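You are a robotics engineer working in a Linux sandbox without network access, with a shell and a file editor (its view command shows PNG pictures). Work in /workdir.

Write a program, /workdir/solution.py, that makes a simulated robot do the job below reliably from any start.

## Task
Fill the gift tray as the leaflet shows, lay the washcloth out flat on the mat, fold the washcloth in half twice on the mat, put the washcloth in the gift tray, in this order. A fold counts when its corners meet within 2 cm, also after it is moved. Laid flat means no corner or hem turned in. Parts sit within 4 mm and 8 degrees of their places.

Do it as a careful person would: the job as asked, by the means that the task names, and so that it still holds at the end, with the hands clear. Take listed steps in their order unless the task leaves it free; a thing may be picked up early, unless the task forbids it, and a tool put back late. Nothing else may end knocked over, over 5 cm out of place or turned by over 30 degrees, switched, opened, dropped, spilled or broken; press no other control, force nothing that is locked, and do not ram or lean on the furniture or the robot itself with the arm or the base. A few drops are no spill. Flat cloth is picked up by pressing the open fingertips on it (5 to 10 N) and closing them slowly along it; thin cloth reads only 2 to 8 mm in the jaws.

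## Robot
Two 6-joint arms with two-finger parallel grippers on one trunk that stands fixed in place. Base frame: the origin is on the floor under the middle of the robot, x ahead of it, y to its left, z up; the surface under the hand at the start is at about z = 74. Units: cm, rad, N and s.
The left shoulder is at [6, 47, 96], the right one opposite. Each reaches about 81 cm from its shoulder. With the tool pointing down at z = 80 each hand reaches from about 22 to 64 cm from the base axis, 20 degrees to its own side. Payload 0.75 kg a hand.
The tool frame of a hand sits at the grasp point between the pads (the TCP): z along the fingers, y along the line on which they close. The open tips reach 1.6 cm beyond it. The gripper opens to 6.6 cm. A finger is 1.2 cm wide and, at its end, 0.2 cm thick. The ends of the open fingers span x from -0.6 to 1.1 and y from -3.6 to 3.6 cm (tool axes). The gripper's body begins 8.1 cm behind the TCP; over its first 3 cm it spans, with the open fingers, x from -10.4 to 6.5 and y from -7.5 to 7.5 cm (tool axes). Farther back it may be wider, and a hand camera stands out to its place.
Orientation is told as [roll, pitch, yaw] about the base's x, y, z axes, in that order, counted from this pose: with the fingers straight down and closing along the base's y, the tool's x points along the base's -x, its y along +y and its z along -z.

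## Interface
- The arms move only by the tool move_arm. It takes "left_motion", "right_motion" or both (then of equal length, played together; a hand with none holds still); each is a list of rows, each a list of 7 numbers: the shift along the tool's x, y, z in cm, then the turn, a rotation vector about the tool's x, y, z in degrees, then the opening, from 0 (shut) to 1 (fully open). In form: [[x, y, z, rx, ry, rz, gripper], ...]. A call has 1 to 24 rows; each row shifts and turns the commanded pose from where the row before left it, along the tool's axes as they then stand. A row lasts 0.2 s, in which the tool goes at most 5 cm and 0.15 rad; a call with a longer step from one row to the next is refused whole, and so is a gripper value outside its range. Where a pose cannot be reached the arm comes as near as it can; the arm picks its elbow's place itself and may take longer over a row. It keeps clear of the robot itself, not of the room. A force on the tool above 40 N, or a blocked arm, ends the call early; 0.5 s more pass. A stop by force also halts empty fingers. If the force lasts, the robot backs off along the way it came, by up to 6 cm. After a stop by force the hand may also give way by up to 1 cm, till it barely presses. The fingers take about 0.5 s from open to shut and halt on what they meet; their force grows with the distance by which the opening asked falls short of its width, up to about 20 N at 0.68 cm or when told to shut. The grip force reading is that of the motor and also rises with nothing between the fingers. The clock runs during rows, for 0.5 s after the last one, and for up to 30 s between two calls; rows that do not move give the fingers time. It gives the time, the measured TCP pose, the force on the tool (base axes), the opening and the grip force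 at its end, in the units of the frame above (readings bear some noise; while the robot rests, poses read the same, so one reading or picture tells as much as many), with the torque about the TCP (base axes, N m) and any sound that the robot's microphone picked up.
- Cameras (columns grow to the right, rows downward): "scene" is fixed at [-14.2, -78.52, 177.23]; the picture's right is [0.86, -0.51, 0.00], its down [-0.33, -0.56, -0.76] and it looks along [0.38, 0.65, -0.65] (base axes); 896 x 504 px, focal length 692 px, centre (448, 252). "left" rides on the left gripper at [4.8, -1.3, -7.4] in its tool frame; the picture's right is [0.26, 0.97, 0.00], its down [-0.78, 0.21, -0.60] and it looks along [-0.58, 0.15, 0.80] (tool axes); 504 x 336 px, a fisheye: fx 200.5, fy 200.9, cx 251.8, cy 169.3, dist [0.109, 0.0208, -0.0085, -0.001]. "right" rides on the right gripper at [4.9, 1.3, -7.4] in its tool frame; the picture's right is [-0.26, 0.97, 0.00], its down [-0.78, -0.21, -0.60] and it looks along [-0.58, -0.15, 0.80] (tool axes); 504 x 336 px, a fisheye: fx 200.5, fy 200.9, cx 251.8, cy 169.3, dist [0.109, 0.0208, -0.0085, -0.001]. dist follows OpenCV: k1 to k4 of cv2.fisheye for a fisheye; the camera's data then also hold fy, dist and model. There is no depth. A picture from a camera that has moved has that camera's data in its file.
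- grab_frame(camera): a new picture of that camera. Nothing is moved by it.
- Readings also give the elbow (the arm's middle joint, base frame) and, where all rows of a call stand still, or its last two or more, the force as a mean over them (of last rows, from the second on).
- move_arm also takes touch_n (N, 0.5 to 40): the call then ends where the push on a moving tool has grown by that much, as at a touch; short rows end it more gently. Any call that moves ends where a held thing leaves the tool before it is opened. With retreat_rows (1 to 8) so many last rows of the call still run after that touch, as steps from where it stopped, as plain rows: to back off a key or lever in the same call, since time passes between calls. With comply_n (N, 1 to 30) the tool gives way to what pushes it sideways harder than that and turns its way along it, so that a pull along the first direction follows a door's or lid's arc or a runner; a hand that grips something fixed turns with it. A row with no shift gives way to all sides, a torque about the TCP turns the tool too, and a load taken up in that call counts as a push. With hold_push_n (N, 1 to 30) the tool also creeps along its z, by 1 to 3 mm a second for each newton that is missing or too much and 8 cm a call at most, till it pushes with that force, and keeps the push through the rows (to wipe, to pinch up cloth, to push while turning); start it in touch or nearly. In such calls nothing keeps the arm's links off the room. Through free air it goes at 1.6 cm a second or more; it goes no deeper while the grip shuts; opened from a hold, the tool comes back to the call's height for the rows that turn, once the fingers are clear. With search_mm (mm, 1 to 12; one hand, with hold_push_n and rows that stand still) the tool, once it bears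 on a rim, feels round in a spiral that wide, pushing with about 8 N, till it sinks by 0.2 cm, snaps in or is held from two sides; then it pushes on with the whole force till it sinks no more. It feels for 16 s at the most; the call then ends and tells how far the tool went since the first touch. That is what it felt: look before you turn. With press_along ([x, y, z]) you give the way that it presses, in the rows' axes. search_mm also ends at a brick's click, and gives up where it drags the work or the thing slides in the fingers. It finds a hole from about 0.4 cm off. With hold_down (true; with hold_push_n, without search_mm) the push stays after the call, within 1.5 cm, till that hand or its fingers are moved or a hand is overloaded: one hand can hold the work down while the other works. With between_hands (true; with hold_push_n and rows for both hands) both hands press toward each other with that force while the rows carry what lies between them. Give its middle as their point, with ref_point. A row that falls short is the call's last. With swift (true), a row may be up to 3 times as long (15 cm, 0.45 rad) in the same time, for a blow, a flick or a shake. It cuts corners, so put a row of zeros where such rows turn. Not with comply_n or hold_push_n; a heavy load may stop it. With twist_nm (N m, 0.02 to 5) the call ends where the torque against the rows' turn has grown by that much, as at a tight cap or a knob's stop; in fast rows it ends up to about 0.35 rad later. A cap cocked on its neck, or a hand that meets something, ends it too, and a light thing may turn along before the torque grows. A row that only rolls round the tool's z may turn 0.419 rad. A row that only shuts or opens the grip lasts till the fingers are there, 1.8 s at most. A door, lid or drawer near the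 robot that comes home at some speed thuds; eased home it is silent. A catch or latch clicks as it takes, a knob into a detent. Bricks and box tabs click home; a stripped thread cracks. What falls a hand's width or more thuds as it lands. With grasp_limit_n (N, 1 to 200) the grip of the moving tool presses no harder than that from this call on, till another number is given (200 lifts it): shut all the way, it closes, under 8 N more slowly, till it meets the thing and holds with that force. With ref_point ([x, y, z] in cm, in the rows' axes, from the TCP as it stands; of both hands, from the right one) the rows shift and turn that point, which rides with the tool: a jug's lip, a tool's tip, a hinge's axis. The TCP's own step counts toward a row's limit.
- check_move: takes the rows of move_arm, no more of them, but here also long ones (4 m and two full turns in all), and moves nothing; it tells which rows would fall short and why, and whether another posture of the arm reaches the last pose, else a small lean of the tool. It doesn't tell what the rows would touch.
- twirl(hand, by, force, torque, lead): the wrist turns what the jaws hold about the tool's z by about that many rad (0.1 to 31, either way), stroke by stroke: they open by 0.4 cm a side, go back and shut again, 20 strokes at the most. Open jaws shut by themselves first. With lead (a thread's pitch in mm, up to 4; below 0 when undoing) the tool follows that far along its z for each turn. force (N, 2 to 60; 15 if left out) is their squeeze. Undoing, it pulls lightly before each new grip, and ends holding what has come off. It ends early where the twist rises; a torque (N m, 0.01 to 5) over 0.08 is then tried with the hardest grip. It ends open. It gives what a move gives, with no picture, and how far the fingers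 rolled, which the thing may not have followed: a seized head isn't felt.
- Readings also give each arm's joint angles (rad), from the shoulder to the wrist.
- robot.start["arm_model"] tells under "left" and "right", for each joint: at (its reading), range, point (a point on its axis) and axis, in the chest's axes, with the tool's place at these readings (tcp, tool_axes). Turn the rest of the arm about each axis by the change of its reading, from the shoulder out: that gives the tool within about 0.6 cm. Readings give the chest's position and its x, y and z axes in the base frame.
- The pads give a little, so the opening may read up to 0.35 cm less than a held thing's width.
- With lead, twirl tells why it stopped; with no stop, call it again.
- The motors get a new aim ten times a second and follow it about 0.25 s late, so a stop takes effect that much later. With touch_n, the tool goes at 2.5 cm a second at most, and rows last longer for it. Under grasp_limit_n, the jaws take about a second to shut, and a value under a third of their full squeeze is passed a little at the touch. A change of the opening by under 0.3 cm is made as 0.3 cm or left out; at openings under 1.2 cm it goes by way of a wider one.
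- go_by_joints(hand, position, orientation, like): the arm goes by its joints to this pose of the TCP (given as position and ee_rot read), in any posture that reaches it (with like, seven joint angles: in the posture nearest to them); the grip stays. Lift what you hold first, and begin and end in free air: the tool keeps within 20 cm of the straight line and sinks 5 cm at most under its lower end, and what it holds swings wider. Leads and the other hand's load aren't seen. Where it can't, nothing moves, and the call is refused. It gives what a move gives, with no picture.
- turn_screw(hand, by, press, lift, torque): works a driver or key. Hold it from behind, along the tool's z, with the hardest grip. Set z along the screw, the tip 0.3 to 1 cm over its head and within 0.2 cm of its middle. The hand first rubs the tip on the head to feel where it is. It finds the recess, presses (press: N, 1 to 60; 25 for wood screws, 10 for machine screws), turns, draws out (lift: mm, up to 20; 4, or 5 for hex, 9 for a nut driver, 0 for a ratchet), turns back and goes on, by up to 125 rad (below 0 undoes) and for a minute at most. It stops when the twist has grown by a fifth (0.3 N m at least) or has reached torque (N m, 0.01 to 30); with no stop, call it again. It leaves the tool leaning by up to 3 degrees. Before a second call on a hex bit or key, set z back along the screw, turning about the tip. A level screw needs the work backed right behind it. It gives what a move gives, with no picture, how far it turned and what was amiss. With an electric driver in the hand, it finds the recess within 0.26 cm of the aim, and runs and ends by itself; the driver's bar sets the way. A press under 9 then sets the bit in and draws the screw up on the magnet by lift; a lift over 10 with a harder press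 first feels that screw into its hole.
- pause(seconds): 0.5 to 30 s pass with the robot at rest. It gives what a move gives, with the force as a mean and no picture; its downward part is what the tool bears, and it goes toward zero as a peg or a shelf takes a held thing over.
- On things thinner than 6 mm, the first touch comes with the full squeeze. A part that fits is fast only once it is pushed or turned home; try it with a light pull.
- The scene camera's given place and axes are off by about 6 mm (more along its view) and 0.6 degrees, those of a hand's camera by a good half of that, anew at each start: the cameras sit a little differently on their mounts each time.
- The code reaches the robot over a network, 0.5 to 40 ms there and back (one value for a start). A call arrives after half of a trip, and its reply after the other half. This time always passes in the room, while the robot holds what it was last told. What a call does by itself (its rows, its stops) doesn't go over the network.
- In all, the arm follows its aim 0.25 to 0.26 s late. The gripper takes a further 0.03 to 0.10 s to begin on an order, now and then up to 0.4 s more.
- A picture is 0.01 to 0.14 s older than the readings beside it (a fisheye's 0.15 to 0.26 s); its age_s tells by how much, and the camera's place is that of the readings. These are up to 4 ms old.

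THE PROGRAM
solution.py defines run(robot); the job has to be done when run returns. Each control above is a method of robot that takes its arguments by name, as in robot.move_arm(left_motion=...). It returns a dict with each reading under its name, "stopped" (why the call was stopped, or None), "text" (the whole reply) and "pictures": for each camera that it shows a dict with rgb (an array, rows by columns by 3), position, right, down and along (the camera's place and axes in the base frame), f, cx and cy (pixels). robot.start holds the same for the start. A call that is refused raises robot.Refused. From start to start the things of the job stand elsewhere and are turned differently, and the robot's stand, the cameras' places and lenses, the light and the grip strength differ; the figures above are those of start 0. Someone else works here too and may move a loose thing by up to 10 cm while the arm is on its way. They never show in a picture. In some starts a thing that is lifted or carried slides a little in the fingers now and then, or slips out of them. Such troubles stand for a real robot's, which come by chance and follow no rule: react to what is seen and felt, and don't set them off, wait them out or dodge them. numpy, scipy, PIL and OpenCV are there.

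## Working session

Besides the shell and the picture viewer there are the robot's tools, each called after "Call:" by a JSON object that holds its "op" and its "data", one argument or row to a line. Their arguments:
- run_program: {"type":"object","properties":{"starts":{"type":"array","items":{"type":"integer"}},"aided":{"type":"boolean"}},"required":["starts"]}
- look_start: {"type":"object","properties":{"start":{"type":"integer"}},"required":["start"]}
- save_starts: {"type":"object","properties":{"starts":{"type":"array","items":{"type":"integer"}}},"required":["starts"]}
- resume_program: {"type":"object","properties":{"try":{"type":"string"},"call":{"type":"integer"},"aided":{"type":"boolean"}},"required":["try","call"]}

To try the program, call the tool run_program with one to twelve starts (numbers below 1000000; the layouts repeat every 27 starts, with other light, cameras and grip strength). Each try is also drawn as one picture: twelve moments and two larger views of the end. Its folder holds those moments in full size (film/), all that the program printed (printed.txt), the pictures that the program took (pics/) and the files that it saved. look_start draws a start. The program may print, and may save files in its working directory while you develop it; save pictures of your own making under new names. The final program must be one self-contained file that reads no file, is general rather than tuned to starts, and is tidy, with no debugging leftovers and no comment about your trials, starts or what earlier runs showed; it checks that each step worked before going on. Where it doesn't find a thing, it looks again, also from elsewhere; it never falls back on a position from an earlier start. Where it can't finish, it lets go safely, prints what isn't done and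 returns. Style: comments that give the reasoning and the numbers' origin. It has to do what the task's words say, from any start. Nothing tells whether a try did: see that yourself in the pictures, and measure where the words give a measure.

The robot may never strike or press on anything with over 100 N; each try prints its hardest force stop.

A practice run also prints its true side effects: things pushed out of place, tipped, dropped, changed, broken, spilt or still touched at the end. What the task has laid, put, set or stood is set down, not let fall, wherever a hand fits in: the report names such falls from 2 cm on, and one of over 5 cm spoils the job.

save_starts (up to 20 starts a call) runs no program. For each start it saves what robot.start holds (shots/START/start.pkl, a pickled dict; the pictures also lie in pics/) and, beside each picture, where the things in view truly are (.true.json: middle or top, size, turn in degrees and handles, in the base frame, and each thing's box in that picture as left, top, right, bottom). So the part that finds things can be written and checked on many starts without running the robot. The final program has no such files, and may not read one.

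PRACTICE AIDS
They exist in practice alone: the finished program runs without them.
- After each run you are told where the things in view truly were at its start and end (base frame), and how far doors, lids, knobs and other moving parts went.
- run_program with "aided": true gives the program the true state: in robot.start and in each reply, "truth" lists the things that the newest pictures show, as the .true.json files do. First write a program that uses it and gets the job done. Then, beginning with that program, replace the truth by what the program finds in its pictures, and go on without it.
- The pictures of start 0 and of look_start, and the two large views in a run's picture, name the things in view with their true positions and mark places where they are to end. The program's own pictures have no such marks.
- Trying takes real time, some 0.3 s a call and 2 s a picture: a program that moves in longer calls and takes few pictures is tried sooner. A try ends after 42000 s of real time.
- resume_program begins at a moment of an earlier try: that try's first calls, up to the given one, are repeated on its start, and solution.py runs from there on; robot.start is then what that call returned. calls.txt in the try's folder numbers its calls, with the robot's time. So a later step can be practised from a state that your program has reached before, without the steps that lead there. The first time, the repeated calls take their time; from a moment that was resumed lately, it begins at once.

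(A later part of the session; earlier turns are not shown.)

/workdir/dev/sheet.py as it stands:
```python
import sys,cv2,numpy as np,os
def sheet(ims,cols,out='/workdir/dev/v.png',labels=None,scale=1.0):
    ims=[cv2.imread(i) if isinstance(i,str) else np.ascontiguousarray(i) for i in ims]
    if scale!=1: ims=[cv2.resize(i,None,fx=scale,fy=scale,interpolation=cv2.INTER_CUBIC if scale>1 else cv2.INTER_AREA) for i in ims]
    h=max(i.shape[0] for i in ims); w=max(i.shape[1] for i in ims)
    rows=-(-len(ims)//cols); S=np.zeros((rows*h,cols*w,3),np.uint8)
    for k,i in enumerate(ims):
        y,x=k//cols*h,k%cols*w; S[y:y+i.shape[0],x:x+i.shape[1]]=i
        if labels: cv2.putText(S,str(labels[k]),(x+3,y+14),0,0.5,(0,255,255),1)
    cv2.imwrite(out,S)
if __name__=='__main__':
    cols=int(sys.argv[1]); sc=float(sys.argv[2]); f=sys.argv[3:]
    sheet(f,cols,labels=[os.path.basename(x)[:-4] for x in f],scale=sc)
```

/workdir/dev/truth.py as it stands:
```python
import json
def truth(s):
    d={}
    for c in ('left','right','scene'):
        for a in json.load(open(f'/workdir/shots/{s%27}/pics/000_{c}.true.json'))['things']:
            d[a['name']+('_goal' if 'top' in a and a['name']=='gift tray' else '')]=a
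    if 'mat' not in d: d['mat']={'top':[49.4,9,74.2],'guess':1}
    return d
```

View /workdir/dev/v.png

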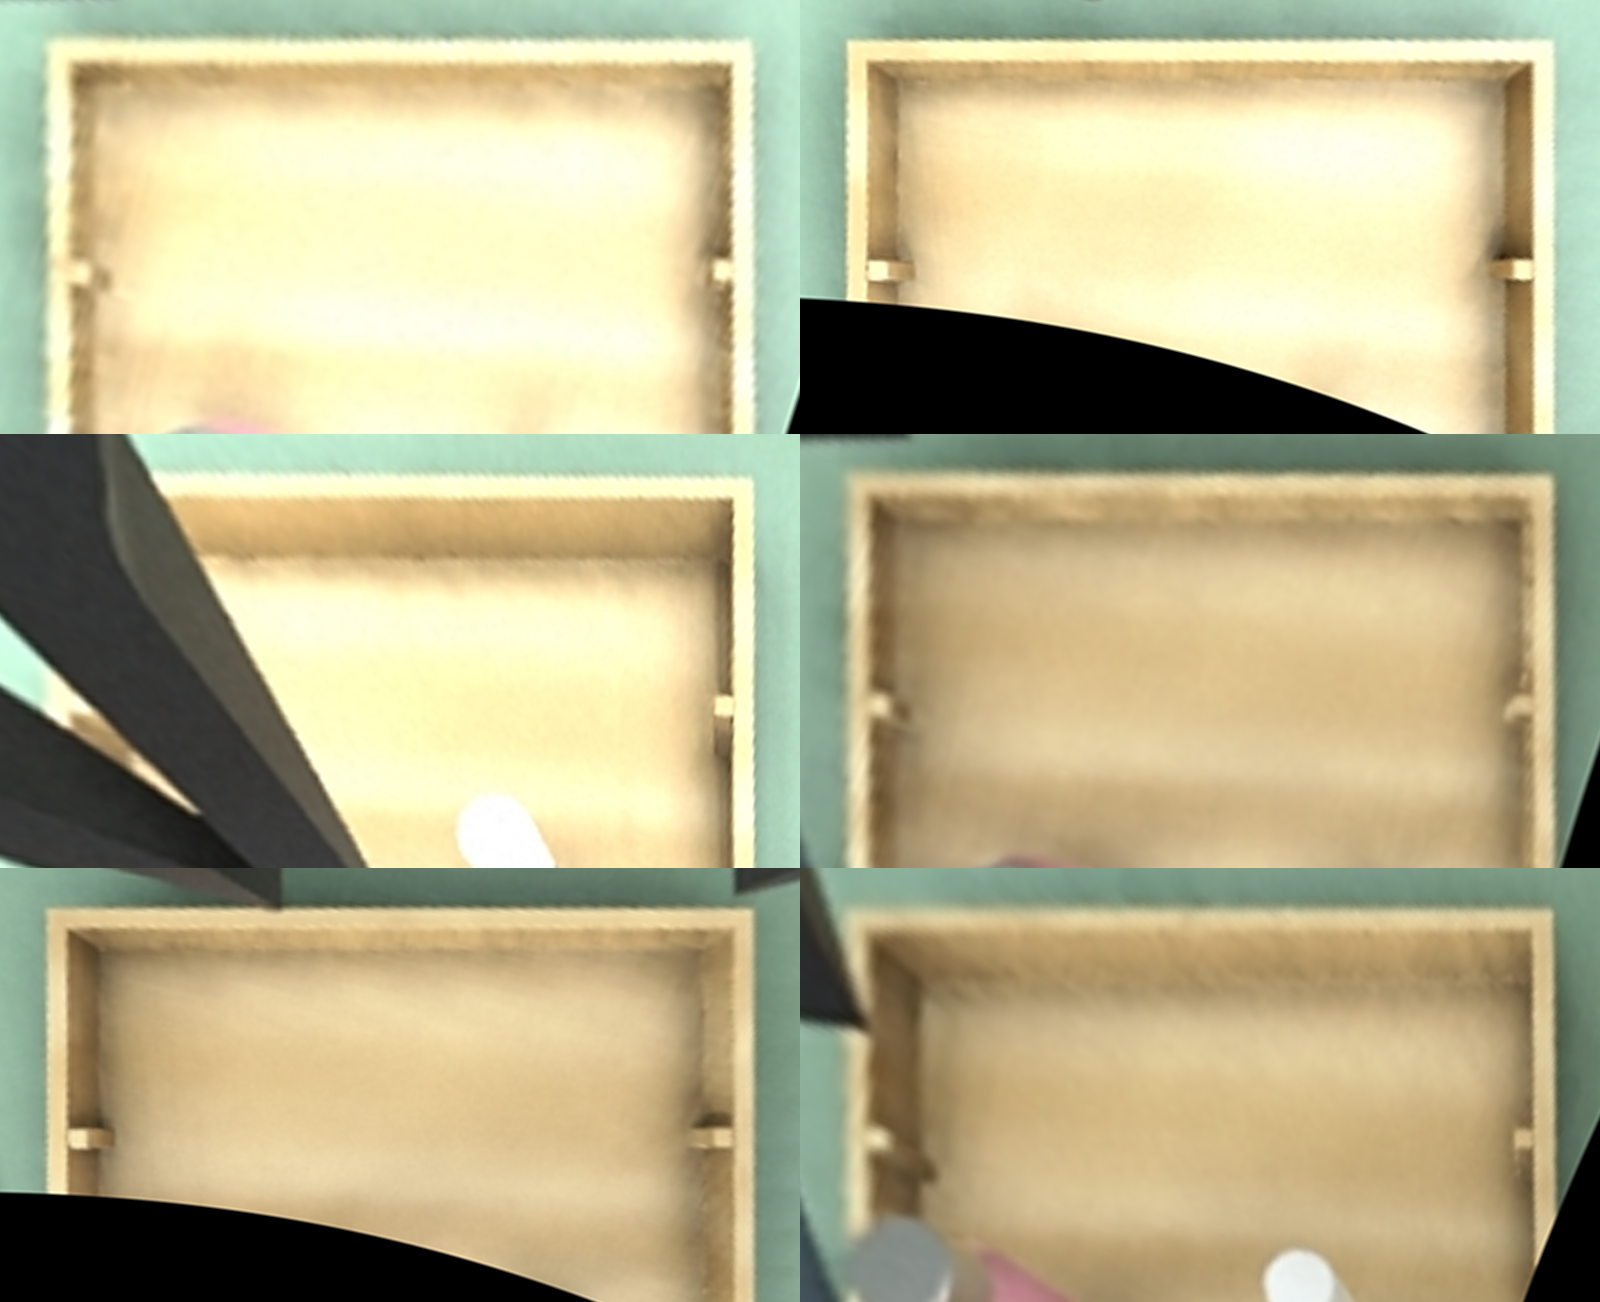

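```bash
cd /workdir
cat > /tmp/a.py <<'EOF'
import sys; sys.path.insert(0,'/workdir/dev')
from truth import truth; import numpy as np
for s in range(27):
    t=truth(s); m=np.array(t['mat']['top'][:2]); f=lambda p,y:round(float(np.hypot(p[0]-6,p[1]-y)))
    lf=t.get('leaflet',{})
    print(s,m,'L far',f(m+[11.5,15],47),'R far',f(m+[11.5,-15],-47),'tray',t['gift tray']['centre'],t['gift tray']['yaw'],t['gift tray']['foot_top_z'],'foot',t.get('lavender candle',{}).get('foot_top_z'),'leaf',lf.get('centre'),lf.get('yaw'),'cloth',t['washcloth']['centre'][:2])
EOF
python /tmp/a.py; python dev/lay.py > /dev/null
```

```text
0 [39.4  9. ] L far 50 R far 61 tray [37.8, -21.3, 75.3] -111.0 [74.0, 76.6] foot [74.6, 79.6] leaf [69.9, 15.7, 87.3] -83.0 cloth [54.1, 40.4]
1 [44.4 -6. ] L far 63 R far 56 tray [40.0, -38.2, 75.2] -88.0 [74.0, 76.4] foot [74.5, 79.5] leaf None None cloth [50.0, 19.1]
2 [39.4 -1. ] L far 56 R far 55 tray [42.8, -43.3, 75.2] 2.0 [74.0, 76.4] foot [74.5, 79.5] leaf [72.7, -15.5, 87.3] -84.0 cloth [47.0, 37.1]
3 [39.4 -1. ] L far 56 R far 55 tray [38.8, -28.6, 75.3] -154.0 [74.0, 76.7] foot [74.6, 79.7] leaf None None cloth [44.3, 29.6]
4 [49.4  9. ] L far 60 R far 69 tray [55.7, -30.6, 75.2] -150.0 [74.0, 76.4] foot [74.5, 79.5] leaf None None cloth [56.4, 37.8]
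5 [39.4 -1. ] L far 56 R far 55 tray [45.0, -24.3, 75.3] 85.0 [74.0, 76.7] foot [74.7, 79.7] leaf [72.8, -3.0, 87.3] -92.0 cloth [56.3, 35.9]
6 [39.4 -1. ] L far 56 R far 55 tray [36.4, -34.5, 75.3] 23.0 [74.0, 76.6] foot [74.5, 79.6] leaf [72.8, -8.2, 87.3] -94.0 cloth [49.2, 31.4]
7 [ 39.4 -21. ] L far 69 R far 46 tray [44.0, -43.5, 75.4] -1.0 [74.0, 76.7] foot [74.5, 79.6] leaf [71.9, -18.5, 87.3] -92.0 cloth [48.3, 18.1]
8 [ 39.4 -11. ] L far 62 R far 50 tray [47.2, -35.2, 75.4] 30.0 [74.0, 76.7] foot [74.6, 79.6] leaf [75.9, -7.0, 87.3] -89.0 cloth [51.5, 18.5]
9 [ 39.4 -11. ] L far 62 R far 50 tray [44.5, -37.8, 75.3] 150.0 [74.0, 76.7] foot [74.7, 79.7] leaf [74.3, -22.3, 87.3] -87.0 cloth [55.4, 18.0]
10 [39.4 -6. ] L far 59 R far 52 tray [44.6, -36.6, 75.3] -21.0 [74.0, 76.6] foot [74.5, 79.6] leaf None None cloth [48.6, 19.3]
11 [ 39.4 -11. ] L far 62 R far 50 tray [34.9, -35.0, 75.4] 18.0 [74.0, 76.7] foot [74.6, 79.6] leaf None None cloth [47.4, 22.3]
12 [ 49.4 -11. ] L far 70 R far 59 tray [55.2, -41.1, 75.3] -123.0 [74.0, 76.6] foot [74.6, 79.6] leaf None None cloth [57.8, 19.9]
13 [44.4  4. ] L far 57 R far 62 tray [52.0, -37.7, 75.2] -20.0 [74.0, 76.4] foot [74.5, 79.5] leaf [76.7, 13.0, 87.3] -92.0 cloth [50.8, 29.9]
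14 [39.4 -1. ] L far 56 R far 55 tray [40.7, -28.6, 75.3] -9.0 [74.0, 76.7] foot [74.5, 79.6] leaf None None cloth [55.1, 30.4]
15 [39.4 -1. ] L far 56 R far 55 tray [43.8, -26.4, 75.3] -67.0 [74.0, 76.7] foot [74.5, 79.6] leaf None None cloth [54.7, 29.5]
16 [44.4 -6. ] L far 63 R far 56 tray [46.8, -44.6, 75.2] -110.0 [74.0, 76.4] foot [74.5, 79.5] leaf None None cloth [57.2, 31.7]
17 [39.4 -1. ] L far 56 R far 55 tray [45.4, -29.7, 75.3] -50.0 [74.0, 76.7] foot [74.5, 79.6] leaf [75.9, -1.2, 87.3] -90.0 cloth [53.7, 27.7]
18 [39.4 -1. ] L far 56 R far 55 tray [37.3, -45.2, 75.2] 134.0 [74.0, 76.4] foot [74.5, 79.5] leaf None None cloth [55.7, 30.3]
19 [ 39.4 -21. ] L far 69 R far 46 tray [37.4, -45.6, 75.3] -169.0 [74.0, 76.7] foot [74.7, 79.7] leaf [68.7, -35.4, 87.3] -94.0 cloth [44.8, 11.3]
20 [39.4 -1. ] L far 56 R far 55 tray [45.6, -44.9, 75.2] 112.0 [74.0, 76.4] foot [74.5, 79.5] leaf [76.8, -12.6, 87.3] -82.0 cloth [45.0, 31.6]
21 [44.4 -6. ] L far 63 R far 56 tray [45.2, -51.8, 75.2] 7.0 [74.0, 76.4] foot [74.5, 79.5] leaf None None cloth [56.1, 23.1]
22 [ 39.4 -11. ] L far 62 R far 50 tray [45.4, -45.3, 75.2] 171.0 [74.0, 76.4] foot [74.5, 79.5] leaf [76.1, -18.2, 87.3] -81.0 cloth [52.1, 24.0]
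23 [39.4  9. ] L far 50 R far 61 tray [44.0, -23.1, 75.3] 121.0 [74.0, 76.6] foot [74.6, 79.7] leaf None None cloth [49.2, 41.4]
24 [49.4  9. ] L far 60 R far 69 tray [54.1, -34.1, 75.2] 28.0 [74.0, 76.4] foot [74.5, 79.5] leaf None None cloth [57.4, 46.6]
25 [ 39.4 -11. ] L far 62 R far 50 tray [39.1, -32.8, 75.4] -132.0 [74.0, 76.7] foot [74.7, 79.7] leaf None None cloth [55.0, 19.5]
26 [44.4 -6. ] L far 63 R far 56 tray [44.0, -46.5, 75.2] 120.0 [74.0, 76.4] foot [74.5, 79.5] leaf None None cloth [52.1, 27.3]
```

View /workdir/dev/v.png

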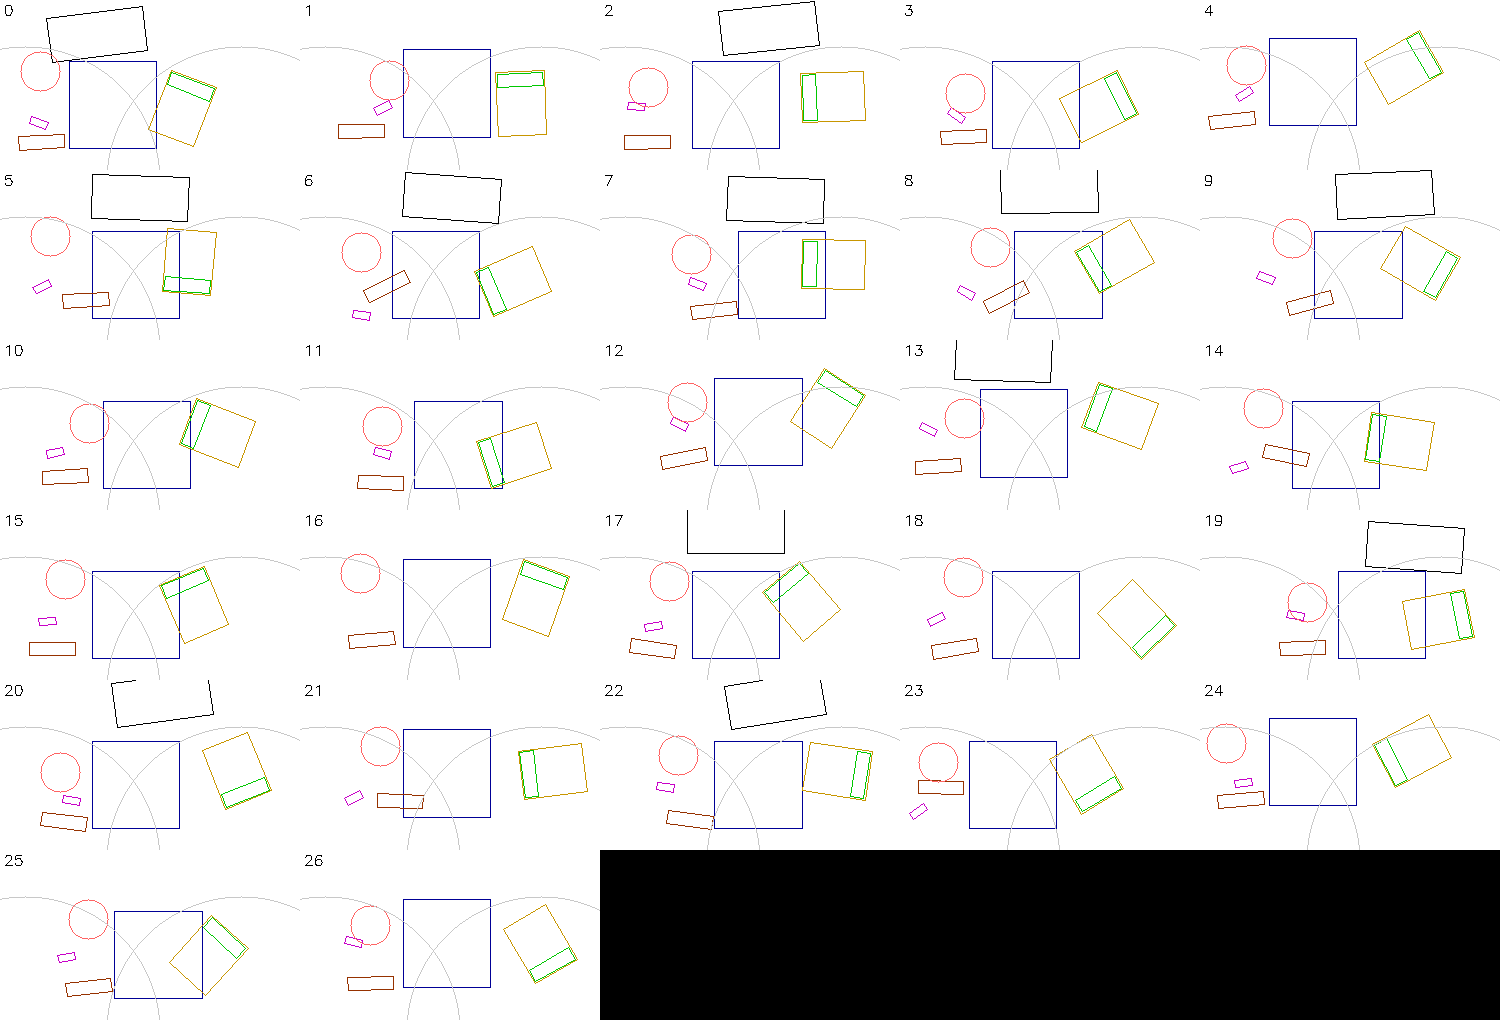

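```bash
cd /workdir; ls runs/004_start16/pics; python dev/sheet.py 3 0.75 $(ls runs/004_start16/pics/*.png | tail -12)
```

```text
000_left.json
000_left.png
000_right.json
000_right.png
000_scene.json
000_scene.png
002_scene.json
002_scene.png
004_left.json
004_left.png
007_left.json
007_left.png
010_left.json
010_left.png
012_scene.json
012_scene.png
015_scene.json
015_scene.png
016_right.json
016_right.png
017_left.json
017_left.png
020_scene.json
020_scene.png
021_right.json
021_right.png
024_scene.json
024_scene.png
025_right.json
025_right.png
031_scene.json
031_scene.png
035_scene.json
035_scene.png
036_left.json
036_left.png
```

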